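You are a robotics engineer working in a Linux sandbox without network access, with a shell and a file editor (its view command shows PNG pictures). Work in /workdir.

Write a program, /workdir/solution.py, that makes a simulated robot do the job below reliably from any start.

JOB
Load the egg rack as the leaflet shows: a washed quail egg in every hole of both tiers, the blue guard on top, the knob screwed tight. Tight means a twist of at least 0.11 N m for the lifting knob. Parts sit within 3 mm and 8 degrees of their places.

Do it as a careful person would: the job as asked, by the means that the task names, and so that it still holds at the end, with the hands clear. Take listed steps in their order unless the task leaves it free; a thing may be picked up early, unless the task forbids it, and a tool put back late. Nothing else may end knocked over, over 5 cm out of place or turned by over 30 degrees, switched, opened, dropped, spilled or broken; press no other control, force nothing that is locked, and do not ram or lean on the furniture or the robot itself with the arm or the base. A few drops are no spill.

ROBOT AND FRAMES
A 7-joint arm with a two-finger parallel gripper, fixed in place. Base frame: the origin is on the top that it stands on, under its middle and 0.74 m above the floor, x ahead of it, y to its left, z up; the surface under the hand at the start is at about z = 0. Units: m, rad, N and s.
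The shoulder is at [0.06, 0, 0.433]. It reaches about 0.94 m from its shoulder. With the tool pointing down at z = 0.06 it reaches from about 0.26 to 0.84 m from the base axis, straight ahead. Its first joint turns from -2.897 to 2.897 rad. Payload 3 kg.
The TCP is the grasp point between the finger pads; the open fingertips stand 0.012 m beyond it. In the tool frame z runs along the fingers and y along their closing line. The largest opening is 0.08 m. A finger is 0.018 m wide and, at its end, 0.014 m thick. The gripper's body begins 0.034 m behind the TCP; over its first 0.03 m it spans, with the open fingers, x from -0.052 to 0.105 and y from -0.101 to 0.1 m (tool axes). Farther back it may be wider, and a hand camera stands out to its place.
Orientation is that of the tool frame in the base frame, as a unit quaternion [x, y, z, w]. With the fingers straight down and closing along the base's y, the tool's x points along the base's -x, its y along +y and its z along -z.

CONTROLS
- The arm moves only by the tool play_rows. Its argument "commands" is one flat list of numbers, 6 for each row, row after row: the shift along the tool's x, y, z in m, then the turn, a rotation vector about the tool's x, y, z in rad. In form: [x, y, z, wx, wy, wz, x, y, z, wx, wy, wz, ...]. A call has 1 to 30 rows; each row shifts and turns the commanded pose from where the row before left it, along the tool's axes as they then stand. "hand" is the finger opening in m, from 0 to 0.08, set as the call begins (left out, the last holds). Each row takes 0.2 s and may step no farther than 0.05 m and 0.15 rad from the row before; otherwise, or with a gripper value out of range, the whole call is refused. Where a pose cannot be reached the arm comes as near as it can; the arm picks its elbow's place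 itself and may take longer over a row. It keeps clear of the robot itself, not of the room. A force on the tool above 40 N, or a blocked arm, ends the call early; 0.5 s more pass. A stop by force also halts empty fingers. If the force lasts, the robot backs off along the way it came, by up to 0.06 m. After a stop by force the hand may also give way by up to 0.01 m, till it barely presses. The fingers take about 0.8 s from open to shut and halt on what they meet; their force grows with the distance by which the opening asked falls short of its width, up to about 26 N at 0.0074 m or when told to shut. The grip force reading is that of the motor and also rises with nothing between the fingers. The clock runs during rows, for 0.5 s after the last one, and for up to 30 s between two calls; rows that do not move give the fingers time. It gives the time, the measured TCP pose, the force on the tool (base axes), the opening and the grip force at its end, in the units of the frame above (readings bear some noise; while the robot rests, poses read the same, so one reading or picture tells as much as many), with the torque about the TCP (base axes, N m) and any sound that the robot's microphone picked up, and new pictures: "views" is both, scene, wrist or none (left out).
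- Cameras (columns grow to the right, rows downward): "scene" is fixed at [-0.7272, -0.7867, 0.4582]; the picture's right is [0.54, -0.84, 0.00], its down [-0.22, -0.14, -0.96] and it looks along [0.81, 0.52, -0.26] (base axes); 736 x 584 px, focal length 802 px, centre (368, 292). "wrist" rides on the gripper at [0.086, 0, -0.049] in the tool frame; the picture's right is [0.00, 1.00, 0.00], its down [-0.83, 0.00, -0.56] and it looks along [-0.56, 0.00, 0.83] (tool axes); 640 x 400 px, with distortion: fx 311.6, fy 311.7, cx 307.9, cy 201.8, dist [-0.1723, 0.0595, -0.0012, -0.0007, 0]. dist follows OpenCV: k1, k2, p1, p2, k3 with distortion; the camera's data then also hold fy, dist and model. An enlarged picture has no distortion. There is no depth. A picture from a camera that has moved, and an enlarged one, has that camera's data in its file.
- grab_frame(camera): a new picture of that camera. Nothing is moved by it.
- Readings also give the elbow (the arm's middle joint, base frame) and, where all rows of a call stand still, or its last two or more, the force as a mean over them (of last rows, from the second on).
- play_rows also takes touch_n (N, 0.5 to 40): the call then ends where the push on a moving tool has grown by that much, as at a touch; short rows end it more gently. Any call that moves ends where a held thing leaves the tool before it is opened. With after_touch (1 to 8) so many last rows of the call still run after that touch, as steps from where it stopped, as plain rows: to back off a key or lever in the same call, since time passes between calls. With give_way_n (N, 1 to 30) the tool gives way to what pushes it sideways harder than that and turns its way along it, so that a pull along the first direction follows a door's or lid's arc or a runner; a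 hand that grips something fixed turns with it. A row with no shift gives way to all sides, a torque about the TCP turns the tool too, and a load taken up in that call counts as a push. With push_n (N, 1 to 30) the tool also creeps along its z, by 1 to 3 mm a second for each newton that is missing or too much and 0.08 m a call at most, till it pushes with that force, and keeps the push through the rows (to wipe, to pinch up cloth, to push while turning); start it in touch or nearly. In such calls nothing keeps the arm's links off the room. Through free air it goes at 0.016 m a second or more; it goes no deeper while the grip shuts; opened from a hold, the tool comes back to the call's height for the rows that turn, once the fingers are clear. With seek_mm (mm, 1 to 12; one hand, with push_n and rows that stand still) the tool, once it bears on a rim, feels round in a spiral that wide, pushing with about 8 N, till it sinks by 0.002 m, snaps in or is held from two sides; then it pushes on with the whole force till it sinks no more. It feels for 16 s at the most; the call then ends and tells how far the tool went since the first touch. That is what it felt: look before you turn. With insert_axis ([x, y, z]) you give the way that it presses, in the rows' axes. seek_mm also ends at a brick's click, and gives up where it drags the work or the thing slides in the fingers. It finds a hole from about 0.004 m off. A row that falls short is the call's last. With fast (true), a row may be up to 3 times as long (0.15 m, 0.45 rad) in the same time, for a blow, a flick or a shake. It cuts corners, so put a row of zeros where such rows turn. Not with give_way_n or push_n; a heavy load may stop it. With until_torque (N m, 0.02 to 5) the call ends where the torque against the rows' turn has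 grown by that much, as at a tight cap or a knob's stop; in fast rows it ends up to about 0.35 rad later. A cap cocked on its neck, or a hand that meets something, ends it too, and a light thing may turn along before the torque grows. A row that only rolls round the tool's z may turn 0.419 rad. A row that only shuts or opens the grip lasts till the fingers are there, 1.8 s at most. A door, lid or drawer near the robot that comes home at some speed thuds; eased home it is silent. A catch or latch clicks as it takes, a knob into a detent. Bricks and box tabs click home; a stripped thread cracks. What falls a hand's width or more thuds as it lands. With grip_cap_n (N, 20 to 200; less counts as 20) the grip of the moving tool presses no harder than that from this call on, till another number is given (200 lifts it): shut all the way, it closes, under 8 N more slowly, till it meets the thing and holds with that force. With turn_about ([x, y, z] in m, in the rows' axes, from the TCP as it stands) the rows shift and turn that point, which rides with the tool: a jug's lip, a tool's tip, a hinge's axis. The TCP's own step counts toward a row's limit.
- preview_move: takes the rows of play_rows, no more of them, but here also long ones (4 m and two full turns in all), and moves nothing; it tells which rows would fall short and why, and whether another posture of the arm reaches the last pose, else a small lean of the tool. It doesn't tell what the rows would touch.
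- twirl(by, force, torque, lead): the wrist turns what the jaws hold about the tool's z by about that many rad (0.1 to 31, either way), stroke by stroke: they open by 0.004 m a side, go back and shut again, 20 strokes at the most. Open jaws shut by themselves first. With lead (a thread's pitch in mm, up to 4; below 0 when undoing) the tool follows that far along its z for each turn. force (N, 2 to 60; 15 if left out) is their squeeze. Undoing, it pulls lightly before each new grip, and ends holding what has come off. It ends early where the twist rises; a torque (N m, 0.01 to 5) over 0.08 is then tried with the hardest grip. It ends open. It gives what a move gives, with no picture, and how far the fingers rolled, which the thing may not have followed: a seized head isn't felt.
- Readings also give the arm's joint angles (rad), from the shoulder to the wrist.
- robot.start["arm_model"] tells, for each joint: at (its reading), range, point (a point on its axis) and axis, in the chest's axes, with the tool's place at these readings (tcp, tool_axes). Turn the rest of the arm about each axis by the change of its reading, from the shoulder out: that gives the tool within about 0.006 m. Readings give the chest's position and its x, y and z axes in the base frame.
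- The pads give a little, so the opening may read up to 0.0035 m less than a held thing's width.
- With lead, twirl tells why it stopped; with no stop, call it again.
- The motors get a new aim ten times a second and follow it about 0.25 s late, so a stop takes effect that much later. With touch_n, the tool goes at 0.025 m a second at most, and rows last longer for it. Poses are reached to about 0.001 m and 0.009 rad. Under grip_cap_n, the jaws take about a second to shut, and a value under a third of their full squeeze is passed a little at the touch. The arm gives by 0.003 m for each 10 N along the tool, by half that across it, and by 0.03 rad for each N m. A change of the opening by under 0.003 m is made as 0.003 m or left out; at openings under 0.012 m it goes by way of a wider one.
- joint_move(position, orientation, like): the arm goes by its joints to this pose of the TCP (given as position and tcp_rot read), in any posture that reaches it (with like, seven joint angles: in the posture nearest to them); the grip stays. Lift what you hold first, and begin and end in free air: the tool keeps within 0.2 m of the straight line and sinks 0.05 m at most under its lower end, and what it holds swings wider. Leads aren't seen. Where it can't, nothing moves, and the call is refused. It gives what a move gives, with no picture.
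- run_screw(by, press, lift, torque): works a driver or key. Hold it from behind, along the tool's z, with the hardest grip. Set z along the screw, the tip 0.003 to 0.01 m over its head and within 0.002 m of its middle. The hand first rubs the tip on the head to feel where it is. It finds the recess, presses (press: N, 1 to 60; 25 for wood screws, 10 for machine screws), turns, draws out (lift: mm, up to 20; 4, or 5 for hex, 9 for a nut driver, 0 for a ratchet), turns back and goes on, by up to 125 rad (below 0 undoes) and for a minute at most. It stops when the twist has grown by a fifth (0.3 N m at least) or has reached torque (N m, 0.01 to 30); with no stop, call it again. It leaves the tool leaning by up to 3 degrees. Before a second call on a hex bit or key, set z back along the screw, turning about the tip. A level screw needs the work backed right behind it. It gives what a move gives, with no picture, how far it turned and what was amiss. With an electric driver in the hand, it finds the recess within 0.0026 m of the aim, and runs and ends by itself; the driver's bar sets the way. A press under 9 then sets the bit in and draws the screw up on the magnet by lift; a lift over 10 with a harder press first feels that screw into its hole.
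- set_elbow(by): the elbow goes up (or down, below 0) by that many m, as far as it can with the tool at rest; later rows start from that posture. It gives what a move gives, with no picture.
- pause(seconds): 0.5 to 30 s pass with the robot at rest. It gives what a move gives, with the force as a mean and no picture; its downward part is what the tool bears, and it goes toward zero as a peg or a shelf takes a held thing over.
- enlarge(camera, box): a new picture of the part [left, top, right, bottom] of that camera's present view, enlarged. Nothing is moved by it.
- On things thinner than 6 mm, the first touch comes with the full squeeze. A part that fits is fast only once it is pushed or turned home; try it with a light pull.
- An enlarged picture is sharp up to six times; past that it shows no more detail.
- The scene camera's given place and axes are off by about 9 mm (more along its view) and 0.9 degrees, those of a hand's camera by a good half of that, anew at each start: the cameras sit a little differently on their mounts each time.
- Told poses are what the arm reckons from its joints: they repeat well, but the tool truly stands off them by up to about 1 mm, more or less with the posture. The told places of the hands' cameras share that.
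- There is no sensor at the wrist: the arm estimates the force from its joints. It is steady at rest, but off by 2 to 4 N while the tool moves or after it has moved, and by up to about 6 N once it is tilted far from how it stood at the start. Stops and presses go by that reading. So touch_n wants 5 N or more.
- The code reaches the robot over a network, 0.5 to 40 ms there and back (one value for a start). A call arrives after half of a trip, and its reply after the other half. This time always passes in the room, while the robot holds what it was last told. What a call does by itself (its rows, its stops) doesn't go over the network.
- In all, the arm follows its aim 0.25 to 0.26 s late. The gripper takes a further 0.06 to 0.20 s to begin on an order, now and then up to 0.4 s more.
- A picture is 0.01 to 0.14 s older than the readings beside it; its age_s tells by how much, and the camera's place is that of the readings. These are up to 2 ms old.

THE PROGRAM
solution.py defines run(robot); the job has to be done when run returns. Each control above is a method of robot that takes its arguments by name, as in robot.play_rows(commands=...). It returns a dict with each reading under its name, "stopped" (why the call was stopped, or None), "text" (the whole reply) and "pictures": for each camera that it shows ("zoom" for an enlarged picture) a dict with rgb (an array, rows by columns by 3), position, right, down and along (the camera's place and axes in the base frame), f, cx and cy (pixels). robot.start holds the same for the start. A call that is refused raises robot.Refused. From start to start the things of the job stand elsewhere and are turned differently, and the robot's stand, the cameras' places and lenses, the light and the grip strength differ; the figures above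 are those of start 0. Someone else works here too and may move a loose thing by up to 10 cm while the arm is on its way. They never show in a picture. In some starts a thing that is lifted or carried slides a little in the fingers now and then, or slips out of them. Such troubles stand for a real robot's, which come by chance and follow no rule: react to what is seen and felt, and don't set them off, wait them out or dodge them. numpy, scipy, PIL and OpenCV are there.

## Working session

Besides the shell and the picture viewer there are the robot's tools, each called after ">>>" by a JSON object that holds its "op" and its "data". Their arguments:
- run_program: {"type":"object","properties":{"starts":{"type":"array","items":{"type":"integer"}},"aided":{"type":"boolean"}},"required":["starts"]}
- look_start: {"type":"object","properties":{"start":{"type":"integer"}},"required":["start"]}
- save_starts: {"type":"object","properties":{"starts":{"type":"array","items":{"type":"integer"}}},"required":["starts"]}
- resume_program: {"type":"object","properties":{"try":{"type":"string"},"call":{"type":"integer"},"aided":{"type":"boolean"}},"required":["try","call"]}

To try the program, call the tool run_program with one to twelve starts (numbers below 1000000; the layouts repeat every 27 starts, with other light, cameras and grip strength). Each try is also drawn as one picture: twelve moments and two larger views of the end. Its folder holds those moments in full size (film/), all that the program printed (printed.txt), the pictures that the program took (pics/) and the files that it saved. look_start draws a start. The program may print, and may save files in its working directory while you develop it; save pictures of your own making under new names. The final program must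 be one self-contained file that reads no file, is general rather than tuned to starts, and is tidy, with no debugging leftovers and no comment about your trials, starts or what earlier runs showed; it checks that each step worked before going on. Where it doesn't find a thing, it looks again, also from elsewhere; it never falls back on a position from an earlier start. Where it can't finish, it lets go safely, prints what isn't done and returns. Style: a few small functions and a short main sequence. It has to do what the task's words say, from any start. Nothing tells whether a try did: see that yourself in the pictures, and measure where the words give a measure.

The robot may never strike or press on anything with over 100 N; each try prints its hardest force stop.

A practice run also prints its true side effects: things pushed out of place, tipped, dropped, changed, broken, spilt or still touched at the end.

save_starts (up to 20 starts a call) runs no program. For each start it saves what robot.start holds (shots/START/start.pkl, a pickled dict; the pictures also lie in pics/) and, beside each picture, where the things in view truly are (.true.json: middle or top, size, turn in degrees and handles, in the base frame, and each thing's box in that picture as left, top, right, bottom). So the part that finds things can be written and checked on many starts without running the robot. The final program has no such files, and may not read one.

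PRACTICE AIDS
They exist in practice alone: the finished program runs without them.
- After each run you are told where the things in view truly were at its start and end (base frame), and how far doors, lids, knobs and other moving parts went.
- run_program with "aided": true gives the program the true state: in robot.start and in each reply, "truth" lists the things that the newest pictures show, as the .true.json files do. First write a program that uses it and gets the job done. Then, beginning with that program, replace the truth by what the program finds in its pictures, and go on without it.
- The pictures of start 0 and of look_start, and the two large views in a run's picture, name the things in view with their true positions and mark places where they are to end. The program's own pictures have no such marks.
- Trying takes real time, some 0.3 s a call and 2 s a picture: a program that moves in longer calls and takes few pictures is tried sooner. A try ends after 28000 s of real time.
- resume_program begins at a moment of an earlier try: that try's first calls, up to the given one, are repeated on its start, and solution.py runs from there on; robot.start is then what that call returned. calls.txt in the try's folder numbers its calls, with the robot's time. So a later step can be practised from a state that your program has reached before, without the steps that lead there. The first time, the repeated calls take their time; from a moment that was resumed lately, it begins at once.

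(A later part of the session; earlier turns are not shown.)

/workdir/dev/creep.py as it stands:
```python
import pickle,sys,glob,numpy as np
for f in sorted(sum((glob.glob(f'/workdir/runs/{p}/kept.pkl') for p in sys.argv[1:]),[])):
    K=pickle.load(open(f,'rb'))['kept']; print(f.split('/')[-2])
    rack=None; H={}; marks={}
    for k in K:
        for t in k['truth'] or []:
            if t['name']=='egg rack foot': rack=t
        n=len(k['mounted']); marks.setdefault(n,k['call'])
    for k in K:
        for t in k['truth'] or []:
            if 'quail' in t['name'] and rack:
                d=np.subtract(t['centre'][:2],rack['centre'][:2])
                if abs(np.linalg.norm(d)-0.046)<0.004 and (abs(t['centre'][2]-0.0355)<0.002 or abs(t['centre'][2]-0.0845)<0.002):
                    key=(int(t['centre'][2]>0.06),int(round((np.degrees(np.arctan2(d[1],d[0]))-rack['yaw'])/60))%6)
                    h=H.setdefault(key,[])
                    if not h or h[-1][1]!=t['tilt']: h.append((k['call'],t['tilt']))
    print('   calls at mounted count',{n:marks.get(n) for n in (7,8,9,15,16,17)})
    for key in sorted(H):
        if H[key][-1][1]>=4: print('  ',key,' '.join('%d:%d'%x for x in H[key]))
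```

>>> {"op": "run_program", "data": {"starts": [394,395,396,397,398,399,400,401,402,403,404,407], "aided": true}}

```text
start 394: the program ran to its end; ended at 987 s after 772 calls; force stops 0; side effects: none; picture: runs/115_start394/film.png
truly, at the start (base frame, m): egg rack foot middle [0.299, -0.135, 0.067], turned -64.0 degrees; egg tier middle [0.11, -0.22, 0.027], turned -130.0 degrees; washed quail egg middle [0.466, 0.162, 0.03], turned -136.0 degrees; washed quail egg middle [0.429, 0.126, 0.03], turned -46.0 degrees; washed quail egg middle [0.392, 0.089, 0.03], turned 44.0 degrees; washed quail egg middle [0.354, 0.053, 0.03], turned 134.0 degrees; washed quail egg middle [0.502, 0.125, 0.03], turned -136.0 degrees; washed quail egg middle [0.465, 0.088, 0.03], turned -46.0 degrees; egg tier middle [0.006, -0.342, 0.027], turned -130.0 degrees; washed quail egg middle [0.428, 0.052, 0.03], turned 44.0 degrees; washed quail egg middle [0.391, 0.016, 0.03], turned 134.0 degrees; washed quail egg middle [0.539, 0.087, 0.03], turned -136.0 degrees; washed quail egg middle [0.501, 0.051, 0.03], turned -46.0 degrees; washed quail egg middle [0.464, 0.015, 0.03], turned 44.0 degrees; washed quail egg middle [0.427, -0.021, 0.03], turned 134.0 degrees; orange spacer middle [0.099, -0.398, 0.018], turned -3.0 degrees
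truly, at the end (base frame, m): egg rack foot middle [0.33, -0.153, 0.067], turned -65.0 degrees; egg tier middle [0.33, -0.153, 0.089], turned -125.0 degrees; washed quail egg middle [0.349, -0.195, 0.036], turned -174.0 degrees; washed quail egg middle [0.303, -0.19, 0.036], turned -135.0 degrees; washed quail egg middle [0.304, -0.19, 0.084], turned 42.0 degrees; washed quail egg middle [0.311, -0.111, 0.036], turned -61.0 degrees; washed quail egg middle [0.284, -0.148, 0.036], turned 69.0 degrees; egg tier middle [0.33, -0.153, 0.041], turned -66.0 degrees; washed quail egg middle [0.285, -0.148, 0.084], turned -40.0 degrees; washed quail egg middle [0.349, -0.195, 0.084], turned 98.0 degrees; washed quail egg middle [0.357, -0.115, 0.085], turned -5.0 degrees; washed quail egg middle [0.311, -0.111, 0.085], turned -170.0 degrees; washed quail egg middle [0.376, -0.157, 0.085], turned -157.0 degrees; blue egg guard middle [0.33, -0.153, 0.114], turned -66.0 degrees; lifting knob middle [0.33, -0.153, 0.137], turned -89.0 degrees; egg rack leaflet middle [0.572, -0.297, 0.133], turned -129.0 degrees
The rack is loaded and its knob is tight.
mounted 17 real 941 s, cpu 118 s

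start 395: the program ran to its end; ended at 1072 s after 825 calls; force stops 0; side effects: none; picture: runs/115_start395/film.png
truly, at the start (base frame, m): egg rack foot middle [0.371, 0.075, 0.067], turned -72.0 degrees; egg tier middle [0.244, -0.125, 0.027], turned -92.0 degrees; washed quail egg middle [0.214, 0.378, 0.03], turned -90.0 degrees; washed quail egg middle [0.214, 0.326, 0.03], turned 0.0 degrees; washed quail egg middle [0.214, 0.274, 0.03], turned 90.0 degrees; washed quail egg middle [0.214, 0.222, 0.03], turned 180.0 degrees; washed quail egg middle [0.266, 0.378, 0.03], turned -90.0 degrees; washed quail egg middle [0.266, 0.326, 0.03], turned 0.0 degrees; egg tier middle [0.239, -0.285, 0.027], turned -92.0 degrees; washed quail egg middle [0.266, 0.274, 0.03], turned 90.0 degrees; washed quail egg middle [0.266, 0.222, 0.03], turned 180.0 degrees; washed quail egg middle [0.318, 0.378, 0.03], turned -90.0 degrees; washed quail egg middle [0.318, 0.326, 0.03], turned 0.0 degrees; washed quail egg middle [0.318, 0.274, 0.03], turned 90.0 degrees; washed quail egg middle [0.318, 0.222, 0.03], turned 180.0 degrees; orange spacer middle [0.38, -0.251, 0.018], turned -92.0 degrees
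truly, at the end (base frame, m): egg rack foot middle [0.372, 0.075, 0.067], turned -72.0 degrees; egg tier middle [0.371, 0.075, 0.089], turned -13.0 degrees; washed quail egg middle [0.34, 0.041, 0.084], turned 152.0 degrees; washed quail egg middle [0.416, 0.064, 0.085], turned 176.0 degrees; washed quail egg middle [0.327, 0.085, 0.035], turned -9.0 degrees; washed quail egg middle [0.358, 0.119, 0.036], turned 22.0 degrees; egg tier middle [0.372, 0.075, 0.041], turned -133.0 degrees; washed quail egg middle [0.327, 0.085, 0.084], turned 164.0 degrees; washed quail egg middle [0.358, 0.119, 0.085], turned 102.0 degrees; washed quail egg middle [0.403, 0.108, 0.036], turned -135.0 degrees; washed quail egg middle [0.385, 0.031, 0.084], turned 26.0 degrees; washed quail egg middle [0.403, 0.108, 0.084], turned -160.0 degrees; blue egg guard middle [0.371, 0.074, 0.114], turned -73.0 degrees; lifting knob middle [0.372, 0.075, 0.137], turned -73.0 degrees; egg rack leaflet middle [0.618, 0.116, 0.133], turned -98.0 degrees
The rack is loaded and its knob is tight.
mounted 17 real 1030 s, cpu 125 s

start 396: the program ran to its end; ended at 929 s after 749 calls; force stops 0; side effects: none; picture: runs/115_start396/film.png
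truly, at the start (base frame, m): egg rack foot middle [0.391, 0.221, 0.067], turned -108.0 degrees; egg tier middle [0.255, 0.033, 0.027], turned -94.0 degrees; washed quail egg middle [0.213, 0.534, 0.03], turned -90.0 degrees; washed quail egg middle [0.213, 0.482, 0.03], turned 0.0 degrees; washed quail egg middle [0.213, 0.43, 0.03], turned 90.0 degrees; washed quail egg middle [0.214, 0.378, 0.03], turned -180.0 degrees; washed quail egg middle [0.265, 0.534, 0.03], turned -90.0 degrees; washed quail egg middle [0.265, 0.483, 0.03], turned 0.0 degrees; egg tier middle [0.243, -0.126, 0.027], turned -94.0 degrees; washed quail egg middle [0.265, 0.431, 0.03], turned 90.0 degrees; washed quail egg middle [0.266, 0.379, 0.03], turned -180.0 degrees; washed quail egg middle [0.317, 0.535, 0.03], turned -90.0 degrees; washed quail egg middle [0.317, 0.483, 0.03], turned 0.0 degrees; washed quail egg middle [0.317, 0.431, 0.03], turned 90.0 degrees; washed quail egg middle [0.318, 0.379, 0.03], turned -180.0 degrees; orange spacer middle [0.342, -0.104, 0.018], turned -87.0 degrees
truly, at the end (base frame, m): egg rack foot middle [0.391, 0.221, 0.067], turned -106.0 degrees; egg tier middle [0.391, 0.221, 0.089], turned -46.0 degrees; washed quail egg middle [0.378, 0.176, 0.085], turned -29.0 degrees; washed quail egg middle [0.346, 0.21, 0.085], turned 74.0 degrees; washed quail egg middle [0.406, 0.264, 0.036], turned -48.0 degrees; egg tier middle [0.391, 0.22, 0.041], turned 11.0 degrees; washed quail egg middle [0.346, 0.212, 0.035], turned -173.0 degrees; washed quail egg middle [0.361, 0.255, 0.036], turned -113.0 degrees; washed quail egg middle [0.435, 0.231, 0.085], turned -19.0 degrees; washed quail egg middle [0.404, 0.265, 0.085], turned 22.0 degrees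; washed quail egg middle [0.359, 0.254, 0.084], turned 33.0 degrees; washed quail egg middle [0.423, 0.187, 0.085], turned 11.0 degrees; blue egg guard middle [0.391, 0.221, 0.114], turned -47.0 degrees; lifting knob middle [0.391, 0.221, 0.137], turned -103.0 degrees; egg rack leaflet middle [0.615, 0.148, 0.133], turned -94.0 degrees
The rack is loaded and its knob is tight.
mounted 17 real 891 s, cpu 109 s

start 397: the program ran to its end; ended at 1175 s after 959 calls; force stops 0; side effects: none; picture: runs/115_start397/film.png
truly, at the start (base frame, m): egg rack foot middle [0.332, 0.316, 0.067], turned -79.0 degrees; egg tier middle [0.254, 0.141, 0.027], turned -91.0 degrees; washed quail egg middle [0.214, 0.628, 0.03], turned -90.0 degrees; washed quail egg middle [0.214, 0.576, 0.03], turned 0.0 degrees; washed quail egg middle [0.214, 0.524, 0.03], turned 90.0 degrees; washed quail egg middle [0.214, 0.472, 0.03], turned 180.0 degrees; washed quail egg middle [0.266, 0.628, 0.03], turned -90.0 degrees; washed quail egg middle [0.266, 0.576, 0.03], turned 0.0 degrees; egg tier middle [0.251, -0.019, 0.027], turned -91.0 degrees; washed quail egg middle [0.266, 0.524, 0.03], turned 90.0 degrees; washed quail egg middle [0.266, 0.472, 0.03], turned 180.0 degrees; washed quail egg middle [0.318, 0.628, 0.03], turned -90.0 degrees; washed quail egg middle [0.318, 0.576, 0.03], turned 0.0 degrees; washed quail egg middle [0.318, 0.524, 0.03], turned 90.0 degrees; washed quail egg middle [0.318, 0.472, 0.03], turned 180.0 degrees; orange spacer middle [0.354, -0.002, 0.018], turned 103.0 degrees
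truly, at the end (base frame, m): egg rack foot middle [0.332, 0.315, 0.067], turned -77.0 degrees; egg tier middle [0.332, 0.315, 0.089], turned -19.0 degrees; washed quail egg middle [0.367, 0.345, 0.036], turned -94.0 degrees; washed quail egg middle [0.324, 0.36, 0.035], turned -89.0 degrees; washed quail egg middle [0.34, 0.27, 0.084], turned 66.0 degrees; washed quail egg middle [0.297, 0.285, 0.085], turned -168.0 degrees; egg tier middle [0.332, 0.315, 0.041], turned -80.0 degrees; washed quail egg middle [0.288, 0.331, 0.036], turned -97.0 degrees; washed quail egg middle [0.323, 0.36, 0.085], turned 1.0 degrees; washed quail egg middle [0.366, 0.345, 0.085], turned 41.0 degrees; washed quail egg middle [0.288, 0.33, 0.084], turned -161.0 degrees; washed quail egg middle [0.375, 0.3, 0.085], turned 54.0 degrees; blue egg guard middle [0.331, 0.315, 0.114], turned -79.0 degrees; lifting knob middle [0.332, 0.315, 0.137], turned -46.0 degrees; egg rack leaflet middle [0.612, 0.392, 0.133], turned -95.0 degrees; tier board middle [0.318, 0.06, 0.016], turned -91.0 degrees
The rack is loaded and its knob is tight.
mounted 17 real 1092 s, cpu 139 s

start 398: the program ran to its end; ended at 984 s after 769 calls; force stops 0; side effects: none; picture: runs/115_start398/film.png
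truly, at the start (base frame, m): egg rack foot middle [0.312, 0.129, 0.067], turned -99.0 degrees; egg tier middle [0.227, -0.08, 0.027], turned -85.0 degrees; washed quail egg middle [0.214, 0.428, 0.03], turned -90.0 degrees; washed quail egg middle [0.214, 0.376, 0.03], turned 0.0 degrees; washed quail egg middle [0.214, 0.324, 0.03], turned 90.0 degrees; washed quail egg middle [0.214, 0.272, 0.03], turned 180.0 degrees; washed quail egg middle [0.266, 0.428, 0.03], turned -90.0 degrees; washed quail egg middle [0.266, 0.376, 0.03], turned 0.0 degrees; egg tier middle [0.241, -0.239, 0.027], turned -85.0 degrees; washed quail egg middle [0.266, 0.324, 0.03], turned 90.0 degrees; washed quail egg middle [0.266, 0.272, 0.03], turned 180.0 degrees; washed quail egg middle [0.318, 0.428, 0.03], turned -90.0 degrees; washed quail egg middle [0.318, 0.376, 0.03], turned 0.0 degrees; washed quail egg middle [0.318, 0.324, 0.03], turned 90.0 degrees; washed quail egg middle [0.318, 0.272, 0.03], turned 180.0 degrees; orange spacer middle [0.393, -0.169, 0.018], turned -86.0 degrees
truly, at the end (base frame, m): egg rack foot middle [0.342, 0.147, 0.067], turned -99.0 degrees; egg tier middle [0.342, 0.147, 0.089], turned -37.0 degrees; washed quail egg middle [0.307, 0.176, 0.036], turned 52.0 degrees; washed quail egg middle [0.385, 0.163, 0.036], turned 35.0 degrees; washed quail egg middle [0.305, 0.175, 0.084], turned -90.0 degrees; washed quail egg middle [0.299, 0.131, 0.035], turned 118.0 degrees; egg tier middle [0.342, 0.147, 0.041], turned -99.0 degrees; washed quail egg middle [0.35, 0.192, 0.035], turned 77.0 degrees; washed quail egg middle [0.347, 0.193, 0.084], turned -133.0 degrees; washed quail egg middle [0.3, 0.129, 0.085], turned 121.0 degrees; washed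 quail egg middle [0.336, 0.101, 0.084], turned -90.0 degrees; washed quail egg middle [0.379, 0.12, 0.085], turned 56.0 degrees; washed quail egg middle [0.384, 0.165, 0.084], turned -44.0 degrees; blue egg guard middle [0.342, 0.148, 0.114], turned -39.0 degrees; lifting knob middle [0.342, 0.147, 0.137], turned 30.0 degrees; egg rack leaflet middle [0.62, 0.121, 0.133], turned -85.0 degrees
The rack is loaded and its knob is tight.
mounted 17 real 962 s, cpu 117 s

start 399: the program ran to its end; ended at 963 s after 759 calls; force stops 0; side effects: none; picture: runs/115_start399/film.png
truly, at the start (base frame, m): egg rack foot middle [0.327, 0.331, 0.067], turned 162.0 degrees; egg tier middle [0.256, 0.127, 0.027], turned -90.0 degrees; washed quail egg middle [0.214, 0.642, 0.03], turned -91.0 degrees; washed quail egg middle [0.213, 0.59, 0.03], turned -1.0 degrees; washed quail egg middle [0.212, 0.538, 0.03], turned 89.0 degrees; washed quail egg middle [0.211, 0.486, 0.03], turned 179.0 degrees; washed quail egg middle [0.266, 0.641, 0.03], turned -91.0 degrees; washed quail egg middle [0.265, 0.589, 0.03], turned -1.0 degrees; egg tier middle [0.256, -0.033, 0.027], turned -90.0 degrees; washed quail egg middle [0.264, 0.537, 0.03], turned 89.0 degrees; washed quail egg middle [0.263, 0.485, 0.03], turned 179.0 degrees; washed quail egg middle [0.318, 0.64, 0.03], turned -91.0 degrees; washed quail egg middle [0.317, 0.588, 0.03], turned -1.0 degrees; washed quail egg middle [0.316, 0.536, 0.03], turned 89.0 degrees; washed quail egg middle [0.315, 0.484, 0.03], turned 179.0 degrees; orange spacer middle [0.413, -0.012, 0.018], turned 109.0 degrees
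truly, at the end (base frame, m): egg rack foot middle [0.327, 0.331, 0.067], turned 164.0 degrees; egg tier middle [0.327, 0.331, 0.041], turned -78.0 degrees; washed quail egg middle [0.317, 0.376, 0.035], turned 8.0 degrees; washed quail egg middle [0.283, 0.345, 0.036], turned 162.0 degrees; washed quail egg middle [0.335, 0.286, 0.085], turned 0.0 degrees; washed quail egg middle [0.292, 0.301, 0.084], turned -163.0 degrees; egg tier middle [0.327, 0.331, 0.089], turned -20.0 degrees; washed quail egg middle [0.319, 0.376, 0.085], turned 0.0 degrees; washed quail egg middle [0.37, 0.316, 0.085], turned -155.0 degrees; washed quail egg middle [0.283, 0.346, 0.084], turned -161.0 degrees; washed quail egg middle [0.362, 0.361, 0.085], turned 75.0 degrees; blue egg guard middle [0.327, 0.331, 0.114], turned -79.0 degrees; lifting knob middle [0.327, 0.331, 0.137], turned -57.0 degrees; egg rack leaflet middle [0.595, 0.277, 0.133], turned -87.0 degrees
The rack is loaded and its knob is tight.
mounted 17 real 933 s, cpu 113 s

start 400: the program ran to its end; ended at 904 s after 721 calls; force stops 0; side effects: none; picture: runs/115_start400/film.png
truly, at the start (base frame, m): egg rack foot middle [0.351, 0.077, 0.067], turned -65.0 degrees; egg tier middle [0.256, -0.115, 0.027], turned -90.0 degrees; washed quail egg middle [0.214, 0.378, 0.03], turned -90.0 degrees; washed quail egg middle [0.214, 0.326, 0.03], turned 0.0 degrees; washed quail egg middle [0.214, 0.274, 0.03], turned 90.0 degrees; washed quail egg middle [0.214, 0.222, 0.03], turned 180.0 degrees; washed quail egg middle [0.266, 0.378, 0.03], turned -90.0 degrees; washed quail egg middle [0.266, 0.326, 0.03], turned 0.0 degrees; egg tier middle [0.256, -0.275, 0.027], turned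 -90.0 degrees; washed quail egg middle [0.266, 0.274, 0.03], turned 90.0 degrees; washed quail egg middle [0.266, 0.222, 0.03], turned 180.0 degrees; washed quail egg middle [0.318, 0.378, 0.03], turned -90.0 degrees; washed quail egg middle [0.318, 0.326, 0.03], turned 0.0 degrees; washed quail egg middle [0.318, 0.274, 0.03], turned 90.0 degrees; washed quail egg middle [0.318, 0.222, 0.03], turned 180.0 degrees; orange spacer middle [0.357, -0.339, 0.018], turned -9.0 degrees
truly, at the end (base frame, m): egg rack foot middle [0.358, 0.1, 0.067], turned -63.0 degrees; egg tier middle [0.359, 0.1, 0.041], turned 55.0 degrees; washed quail egg middle [0.332, 0.063, 0.036], turned 121.0 degrees; washed quail egg middle [0.378, 0.059, 0.036], turned -71.0 degrees; washed quail egg middle [0.334, 0.061, 0.085], turned -55.0 degrees; washed quail egg middle [0.383, 0.139, 0.085], turned 159.0 degrees; washed quail egg middle [0.313, 0.104, 0.035], turned 0.0 degrees; egg tier middle [0.359, 0.1, 0.089], turned -122.0 degrees; washed quail egg middle [0.313, 0.102, 0.085], turned 174.0 degrees; washed quail egg middle [0.38, 0.059, 0.084], turned -173.0 degrees; washed quail egg middle [0.337, 0.141, 0.085], turned 107.0 degrees; washed quail egg middle [0.405, 0.098, 0.084], turned -136.0 degrees; blue egg guard middle [0.359, 0.1, 0.114], turned -64.0 degrees; lifting knob middle [0.358, 0.1, 0.137], turned -74.0 degrees; egg rack leaflet middle [0.592, -0.026, 0.133], turned -88.0 degrees; green egg board middle [0.271, 0.3, 0.016], turned -90.0 degrees
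The rack is loaded and its knob is tight.
mounted 17 real 883 s, cpu 113 s

start 401: the program ran to its end; ended at 1010 s after 832 calls; force stops 0; side effects: none; picture: runs/115_start401/film.png
truly, at the start (base frame, m): egg rack foot middle [0.457, -0.075, 0.067], turned 24.0 degrees; egg tier middle [0.568, -0.251, 0.027], turned -47.0 degrees; washed quail egg middle [0.202, 0.1, 0.03], turned -45.0 degrees; washed quail egg middle [0.239, 0.064, 0.03], turned 45.0 degrees; washed quail egg middle [0.276, 0.027, 0.03], turned 135.0 degrees; washed quail egg middle [0.312, -0.01, 0.03], turned -135.0 degrees; washed quail egg middle [0.239, 0.137, 0.03], turned -45.0 degrees; washed quail egg middle [0.276, 0.101, 0.03], turned 45.0 degrees; egg tier middle [0.677, -0.369, 0.027], turned -47.0 degrees; washed quail egg middle [0.312, 0.064, 0.03], turned 135.0 degrees; washed quail egg middle [0.349, 0.027, 0.03], turned -135.0 degrees; washed quail egg middle [0.276, 0.174, 0.03], turned -45.0 degrees; washed quail egg middle [0.313, 0.137, 0.03], turned 45.0 degrees; washed quail egg middle [0.349, 0.1, 0.03], turned 135.0 degrees; washed quail egg middle [0.386, 0.064, 0.03], turned -135.0 degrees; orange spacer middle [0.764, -0.22, 0.018], turned 69.0 degrees
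truly, at the end (base frame, m): egg rack foot middle [0.457, -0.075, 0.067], turned 24.0 degrees; egg tier middle [0.457, -0.076, 0.041], turned 25.0 degrees; washed quail egg middle [0.494, -0.103, 0.084], turned -59.0 degrees; washed quail egg middle [0.499, -0.057, 0.085], turned -115.0 degrees; washed quail egg middle [0.462, -0.03, 0.084], turned 164.0 degrees; washed quail egg middle [0.462, -0.03, 0.036], turned -85.0 degrees; washed quail egg middle [0.452, -0.121, 0.084], turned -107.0 degrees; washed quail egg middle [0.415, -0.094, 0.084], turned -58.0 degrees; egg tier middle [0.457, -0.075, 0.089], turned -97.0 degrees; washed quail egg middle [0.42, -0.049, 0.036], turned -123.0 degrees; washed quail egg middle [0.415, -0.095, 0.036], turned 67.0 degrees; washed quail egg middle [0.42, -0.048, 0.084], turned -10.0 degrees; blue egg guard middle [0.458, -0.076, 0.114], turned -37.0 degrees; lifting knob middle [0.457, -0.075, 0.137], turned 23.0 degrees; green egg board middle [0.297, 0.085, 0.016], turned -45.0 degrees
The rack is loaded and its knob is tight.
mounted 17 real 990 s, cpu 130 s

start 402: the program ran to its end; ended at 951 s after 753 calls; force stops 0; side effects: none; picture: runs/115_start402/film.png
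truly, at the start (base frame, m): egg rack foot middle [0.302, 0.219, 0.067], turned 96.0 degrees; egg tier middle [0.246, 0.03, 0.027], turned -87.0 degrees; washed quail egg middle [0.214, 0.528, 0.03], turned -90.0 degrees; washed quail egg middle [0.214, 0.476, 0.03], turned 0.0 degrees; washed quail egg middle [0.214, 0.424, 0.03], turned 90.0 degrees; washed quail egg middle [0.214, 0.372, 0.03], turned 180.0 degrees; washed quail egg middle [0.266, 0.528, 0.03], turned -90.0 degrees; washed quail egg middle [0.266, 0.476, 0.03], turned 0.0 degrees; egg tier middle [0.255, -0.13, 0.027], turned -87.0 degrees; washed quail egg middle [0.266, 0.424, 0.03], turned 90.0 degrees; washed quail egg middle [0.266, 0.372, 0.03], turned 180.0 degrees; washed quail egg middle [0.318, 0.528, 0.03], turned -90.0 degrees; washed quail egg middle [0.318, 0.476, 0.03], turned 0.0 degrees; washed quail egg middle [0.318, 0.424, 0.03], turned 90.0 degrees; washed quail egg middle [0.318, 0.372, 0.03], turned 180.0 degrees; orange spacer middle [0.371, -0.148, 0.018], turned 180.0 degrees
truly, at the end (base frame, m): egg rack foot middle [0.3, 0.217, 0.067], turned 97.0 degrees; egg tier middle [0.3, 0.217, 0.089], turned -84.0 degrees; washed quail egg middle [0.263, 0.19, 0.084], turned 136.0 degrees; washed quail egg middle [0.337, 0.245, 0.035], turned 17.0 degrees; washed quail egg middle [0.305, 0.172, 0.084], turned 95.0 degrees; washed quail egg middle [0.295, 0.263, 0.035], turned 11.0 degrees; egg tier middle [0.299, 0.217, 0.041], turned -24.0 degrees; washed quail egg middle [0.262, 0.19, 0.036], turned -150.0 degrees; washed quail egg middle [0.257, 0.236, 0.035], turned -121.0 degrees; washed quail egg middle [0.295, 0.263, 0.084], turned -44.0 degrees; washed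 quail egg middle [0.342, 0.199, 0.085], turned 19.0 degrees; washed quail egg middle [0.258, 0.236, 0.085], turned -161.0 degrees; washed quail egg middle [0.337, 0.245, 0.084], turned 178.0 degrees; blue egg guard middle [0.3, 0.217, 0.114], turned -84.0 degrees; lifting knob middle [0.3, 0.217, 0.137], turned -15.0 degrees; egg rack leaflet middle [0.603, 0.197, 0.133], turned -85.0 degrees
The rack is loaded and its knob is tight.
mounted 17 real 919 s, cpu 116 s

start 403: the program ran to its end; ended at 1014 s after 800 calls; force stops 0; side effects: none; picture: runs/115_start403/film.png
truly, at the start (base frame, m): egg rack foot middle [0.36, 0.131, 0.067], turned 104.0 degrees; egg tier middle [0.231, -0.066, 0.027], turned -90.0 degrees; washed quail egg middle [0.218, 0.428, 0.03], turned -92.0 degrees; washed quail egg middle [0.217, 0.377, 0.03], turned -2.0 degrees; washed quail egg middle [0.215, 0.325, 0.03], turned 88.0 degrees; washed quail egg middle [0.214, 0.273, 0.03], turned 178.0 degrees; washed quail egg middle [0.27, 0.427, 0.03], turned -92.0 degrees; washed quail egg middle [0.269, 0.375, 0.03], turned -2.0 degrees; egg tier middle [0.231, -0.226, 0.027], turned -90.0 degrees; washed quail egg middle [0.267, 0.323, 0.03], turned 88.0 degrees; washed quail egg middle [0.266, 0.271, 0.03], turned 178.0 degrees; washed quail egg middle [0.322, 0.426, 0.03], turned -92.0 degrees; washed quail egg middle [0.321, 0.374, 0.03], turned -2.0 degrees; washed quail egg middle [0.319, 0.322, 0.03], turned 88.0 degrees; washed quail egg middle [0.318, 0.27, 0.03], turned 178.0 degrees; orange spacer middle [0.351, -0.289, 0.018], turned 140.0 degrees
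truly, at the end (base frame, m): egg rack foot middle [0.349, 0.128, 0.067], turned 107.0 degrees; egg tier middle [0.349, 0.128, 0.089], turned 47.0 degrees; washed quail egg middle [0.336, 0.172, 0.036], turned 15.0 degrees; washed quail egg middle [0.362, 0.084, 0.084], turned 78.0 degrees; washed quail egg middle [0.317, 0.095, 0.084], turned 79.0 degrees; egg tier middle [0.349, 0.128, 0.041], turned 47.0 degrees; washed quail egg middle [0.304, 0.139, 0.036], turned -87.0 degrees; washed quail egg middle [0.304, 0.139, 0.085], turned 18.0 degrees; washed quail egg middle [0.394, 0.118, 0.084], turned 37.0 degrees; washed quail egg middle [0.335, 0.172, 0.085], turned 144.0 degrees; washed quail egg middle [0.381, 0.162, 0.084], turned -46.0 degrees; blue egg guard middle [0.349, 0.128, 0.114], turned -74.0 degrees; lifting knob middle [0.349, 0.128, 0.137], turned -72.0 degrees; egg rack leaflet middle [0.575, 0.166, 0.133], turned -90.0 degrees; green egg board middle [0.27, 0.352, 0.016], turned -92.0 degrees
The rack is loaded and its knob is tight.
mounted 17 real 941 s, cpu 118 s

start 404: the program ran to its end; ended at 1020 s after 806 calls; force stops 0; side effects: none; picture: runs/115_start404/film.png
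truly, at the start (base frame, m): egg rack foot middle [0.389, 0.128, 0.067], turned -77.0 degrees; egg tier middle [0.253, -0.057, 0.027], turned -88.0 degrees; washed quail egg middle [0.215, 0.429, 0.03], turned -92.0 degrees; washed quail egg middle [0.214, 0.377, 0.03], turned -2.0 degrees; washed quail egg middle [0.213, 0.325, 0.03], turned 89.0 degrees; washed quail egg middle [0.212, 0.273, 0.03], turned 178.0 degrees; washed quail egg middle [0.267, 0.428, 0.03], turned -92.0 degrees; washed quail egg middle [0.266, 0.376, 0.03], turned -2.0 degrees; egg tier middle [0.257, -0.217, 0.027], turned -88.0 degrees; washed quail egg middle [0.265, 0.324, 0.03], turned 88.0 degrees; washed quail egg middle [0.264, 0.272, 0.03], turned 179.0 degrees; washed quail egg middle [0.319, 0.427, 0.03], turned -92.0 degrees; washed quail egg middle [0.318, 0.375, 0.03], turned -2.0 degrees; washed quail egg middle [0.317, 0.323, 0.03], turned 88.0 degrees; washed quail egg middle [0.316, 0.271, 0.03], turned 179.0 degrees; orange spacer middle [0.378, -0.162, 0.018], turned 1.0 degrees
truly, at the end (base frame, m): egg rack foot middle [0.389, 0.128, 0.067], turned -76.0 degrees; egg tier middle [0.389, 0.128, 0.041], turned 44.0 degrees; washed quail egg middle [0.433, 0.116, 0.036], turned -109.0 degrees; washed quail egg middle [0.423, 0.159, 0.085], turned -22.0 degrees; washed quail egg middle [0.4, 0.084, 0.036], turned -120.0 degrees; washed quail egg middle [0.345, 0.141, 0.036], turned 86.0 degrees; egg tier middle [0.389, 0.128, 0.089], turned -77.0 degrees; washed quail egg middle [0.356, 0.096, 0.036], turned 61.0 degrees; washed quail egg middle [0.355, 0.097, 0.084], turned 49.0 degrees; washed quail egg middle [0.4, 0.083, 0.084], turned -84.0 degrees;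 washed quail egg middle [0.345, 0.141, 0.085], turned 102.0 degrees; washed quail egg middle [0.433, 0.115, 0.085], turned 81.0 degrees; washed quail egg middle [0.379, 0.172, 0.085], turned -112.0 degrees; blue egg guard middle [0.389, 0.128, 0.114], turned -77.0 degrees; lifting knob middle [0.389, 0.128, 0.137], turned -178.0 degrees; egg rack leaflet middle [0.613, 0.202, 0.133], turned -84.0 degrees
The rack is loaded and its knob is tight.
mounted 17 real 947 s, cpu 122 s

start 407: the program ran to its end; ended at 898 s after 710 calls; force stops 0; side effects: none; picture: runs/115_start407/film.png
truly, at the start (base frame, m): egg rack foot middle [0.329, 0.126, 0.067], turned 177.0 degrees; egg tier middle [0.245, -0.043, 0.027], turned -90.0 degrees; washed quail egg middle [0.214, 0.428, 0.03], turned -90.0 degrees; washed quail egg middle [0.214, 0.376, 0.03], turned 0.0 degrees; washed quail egg middle [0.214, 0.324, 0.03], turned 90.0 degrees; washed quail egg middle [0.214, 0.272, 0.03], turned 180.0 degrees; washed quail egg middle [0.266, 0.428, 0.03], turned -90.0 degrees; washed quail egg middle [0.266, 0.376, 0.03], turned 0.0 degrees; egg tier middle [0.245, -0.203, 0.027], turned -90.0 degrees; washed quail egg middle [0.266, 0.324, 0.03], turned 90.0 degrees; washed quail egg middle [0.266, 0.272, 0.03], turned 180.0 degrees; washed quail egg middle [0.318, 0.428, 0.03], turned -90.0 degrees; washed quail egg middle [0.318, 0.376, 0.03], turned 0.0 degrees; washed quail egg middle [0.318, 0.324, 0.03], turned 90.0 degrees; washed quail egg middle [0.318, 0.272, 0.03], turned 180.0 degrees; orange spacer middle [0.412, -0.16, 0.018], turned -165.0 degrees
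truly, at the end (base frame, m): egg rack foot middle [0.363, 0.127, 0.067], turned 178.0 degrees; egg tier middle [0.363, 0.127, 0.089], turned -4.0 degrees; washed quail egg middle [0.343, 0.168, 0.035], turned 31.0 degrees; washed quail egg middle [0.338, 0.089, 0.084], turned 29.0 degrees; washed quail egg middle [0.318, 0.13, 0.036], turned -5.0 degrees; egg tier middle [0.364, 0.127, 0.041], turned -3.0 degrees; washed quail egg middle [0.389, 0.166, 0.036], turned 59.0 degrees; washed quail egg middle [0.318, 0.13, 0.085], turned -27.0 degrees; washed quail egg middle [0.343, 0.168, 0.085], turned -21.0 degrees; washed quail egg middle [0.384, 0.086, 0.084], turned -13.0 degrees; washed quail egg middle [0.389, 0.165, 0.084], turned 126.0 degrees; washed quail egg middle [0.409, 0.124, 0.084], turned 167.0 degrees; blue egg guard middle [0.363, 0.127, 0.114], turned -63.0 degrees; lifting knob middle [0.363, 0.127, 0.137], turned 166.0 degrees; egg rack leaflet middle [0.618, 0.126, 0.133], turned -88.0 degrees; green egg board middle [0.271, 0.351, 0.016], turned -90.0 degrees
The rack is loaded and its knob is tight.
mounted 17 real 881 s, cpu 110 s
```

```bash
cd /workdir && cp dev/final_e.py solution.py; python3 dev/creep.py '115_*' | grep -v "calls at"; for d in runs/115_*; do echo -n "${d#*start} sweep $(grep -m1 ' screw ' $d/log.txt | awk '{print $4}') eggs: $(grep TRUTH $d/log.txt | sed 's/.*eggs //' | tr '\n' ' ') rel: $(grep TRUTH $d/log.txt | sed 's/.*rel //; s/ eggs.*//' | tail -3 | tr '\n' ' ') followed: $(grep followed $d/log.txt | awk '{print $3"/"$4}' | tr '\n' ' ')"; echo; done; grep -h TROUBLE runs/115_*/log.txt | cut -c5-80 | sort | uniq -c; grep -h "stroke" runs/11[35]_*/log.txt | python3 -c "
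import sys,re,numpy as np
A=np.array([[float(x) for x in re.findall(r'-?[\d.]+',l)] for l in sys.stdin])
print('side force max',np.linalg.norm(A[:,2:4],axis=1).max(),'fz',A[:,4].min(),A[:,4].max(),'side shift',np.percentile(np.linalg.norm(A[:,5:7],axis=1),[50,95,100]))"; grep -h " back " runs/115_*/log.txt | awk '{print $6}' | sort -n | sed -n '1p;$p'
```

```text
115_start394
   (1, 3) 508:2 535:3 738:4
115_start395
   (0, 3) 184:1 372:2 735:3 792:4
115_start396
115_start397
   (0, 4) 176:2 350:3 902:4
115_start398
   (1, 5) 408:2 712:3 750:4
115_start399
   (1, 2) 415:2 443:4 471:3 702:4
115_start400
   (0, 5) 170:2 664:3 691:4
115_start401
115_start402
115_start403
   (1, 1) 513:2 629:3 781:4
115_start404
   (0, 0) 202:3 773:4
   (0, 5) 147:3 177:2 277:3 784:4
   (1, 2) 619:3 647:2 746:3 784:4
115_start407
394 sweep 4.00 eggs: 3 4 4 4  rel: 37 334 336  followed: -0.10/18.30 -0.00/36.60 0.10/38.09 -0.57/38.14 
395 sweep 4.00 eggs: 3 4 4 4  rel: 69 359 359  followed: -0.03/18.29 0.07/36.61 0.21/38.08 -0.07/38.23 
396 sweep 4.00 eggs: 2 3 3 3  rel: 71 3 3  followed: 0.17/18.28 -0.02/36.61 0.22/38.08 -1.94/38.14 
397 sweep 4.00 eggs: 3 4 4 4  rel: 100 32 31  followed: -0.11/18.30 -0.02/36.61 0.02/38.09 -1.30/38.13 
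398 sweep 4.00 eggs: 3 3 4 4  rel: 197 128 129  followed: 0.02/18.30 0.13/36.60 0.41/38.08 -0.69/38.10 
399 sweep 4.00 eggs: 3 4 4 4  rel: 209 138 139  followed: -0.01/18.29 0.02/36.60 0.14/38.09 -1.56/38.14 
400 sweep 4.00 eggs: 2 4 4 4  rel: 56 350 349  followed: 0.02/18.30 -0.21/36.60 0.77/38.08 -1.61/38.12 
401 sweep 4.00 eggs: 3 3 3 3  rel: 64 0 359  followed: 0.17/18.31 -0.11/36.59 1.11/38.07 -0.29/38.12 
402 sweep 4.00 eggs: 3 3 3 3  rel: 315 248 248  followed: -0.04/18.30 0.09/36.60 2.07/38.05 -2.00/38.13 
403 sweep 4.00 eggs: 3 3 4 4  rel: 249 181 181  followed: -0.11/18.30 0.07/36.59 0.57/38.09 -0.07/38.15 
404 sweep 4.00 eggs: 3 4 4 4  rel: 329 258 258  followed: 0.06/18.29 -0.02/36.60 0.53/38.07 -1.30/38.13 
407 sweep 4.00 eggs: 3 3 3 3  rel: 56 348 348  followed: -0.01/18.31 0.16/36.59 1.69/38.05 -1.86/38.10 
      1 TROUBLE can't find the rack
     47 TROUBLE the egg stood askew
      1 TROUBLE the fingers don't get round the tier
      1 TROUBLE the fingers missed the knob
      1 TROUBLE the tier does not come to rest in its place
side force max 9.330058949438637 fz -1.2 18.8 side shift [0.61212689 1.7085519  2.42161103]
-0.02
0.01
```

```bash
cd /workdir && grep -B4 -A2 -E "TROUBLE (the fingers missed the knob|the tier does not|can't find the rack|the fingers don't)" runs/115_*/log.txt | sed 's/runs.115_//; s/.log.txt//' | cut -c1-150; cp dev/final_f.py solution.py; cmp solution.py <(cat src/[a-f]_*.py | grep -v '#DBG$') && echo final_f current; awk 'length > 120' solution.py | wc -l
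```

```text
start395- 85 NOTE play_rows ["stopped in row 30: touch [371.50 73.50 61.20]
start395- 85   lowered tier [-0.00 -0.21 4.78] [-1.10 2.70 -0.60]
start395- 86 NOTE play_rows ["stopped in row 2: touch [371.30 73.30 61.20]
start395- 86   lowered tier [-0.20 -0.41 4.78] [-1.00 2.80 0.30]
start395: 89 TROUBLE the tier does not come to rest in its place
start395- 92 place 0.94 [-0.16 0.11 0.10 2.73 0.95 0.92 0.37]
start395- 95   search rack 0.54 (370.7 74.9 0.0 y-12.5 t0.0)
--
start399-621   ways up 0.79 0.45 0.47 0.56
start399-621 sight knob (364.1 -37.8 10.0 y0.0 t0.0) match 0.84 moved 0.13 pic 110
start399-624   at grasp [-0.14 -0.44 0.20] [1.60 -0.10 0.80]
start399-625   gripped 0.00 [1.40 0.00 0.70]
start399:627 TROUBLE the fingers missed the knob
start399-631 POSTURE [0.87 -0.03 0.03 2.62 0.25 0.59 1.19] [0.62 -0.03 0.28 2.62 0.27 0.59 1.18]
start399-634 POSTURE [0.91 -0.02 -0.01 2.58 -0.05 0.71 -0.21] [0.62 -0.02 0.28 2.59 -0.04 0.70 -0.22]
--
start403- 70   search rack 0.62 (360.8 131.4 0.0 y-16.9 t0.0)
start403- 70 sight rack (360.5 130.9 0.0 y-16.9 t0.0) match 0.63 moved 0.14 pic 19
start403- 72   gripped 10.10 [0.50 -0.70 0.10]
start403- 80   search rack 0.55 (348.5 153.2 0.0 y-16.9 t0.0)
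start403: 89 TROUBLE can't find the rack
start403- 95   search rack 0.51 (341.0 93.7 0.0 y-16.9 t0.0)
start403-104   search rack 0.63 (341.5 92.2 0.0 y-16.9 t0.0)
--
start404- 68 grasp tier 0.79 0.73 (257.1 -216.2 10.0 y31.5 t0.0) yaw 300.00 lean 45.00 [-0.54 0.58 -0.15 2.28 -0.07 1.06 -0.14] offset 0
start404- 72   search tier 0.87 (258.1 -216.2 10.0 y30.0 t0.0)
start404- 72 sight tier (257.6 -216.6 10.0 y31.3 t0.0) match 0.94 moved 0.64 pic 18
start404- 75 NOTE play_rows ["stopped in row 4: touch [274.10 -225.70 58.40]
start404: 76 TROUBLE the fingers don't get round the tier
start404- 86 on post tier (389.3 128.8 20.3 y-18.7 t1.0) 0.27 off 0.85 pic 20,21
start404- 95   search guard 0.80 (387.9 -52.6 10.0 y30.0 t0.0)
final_f current
0
```

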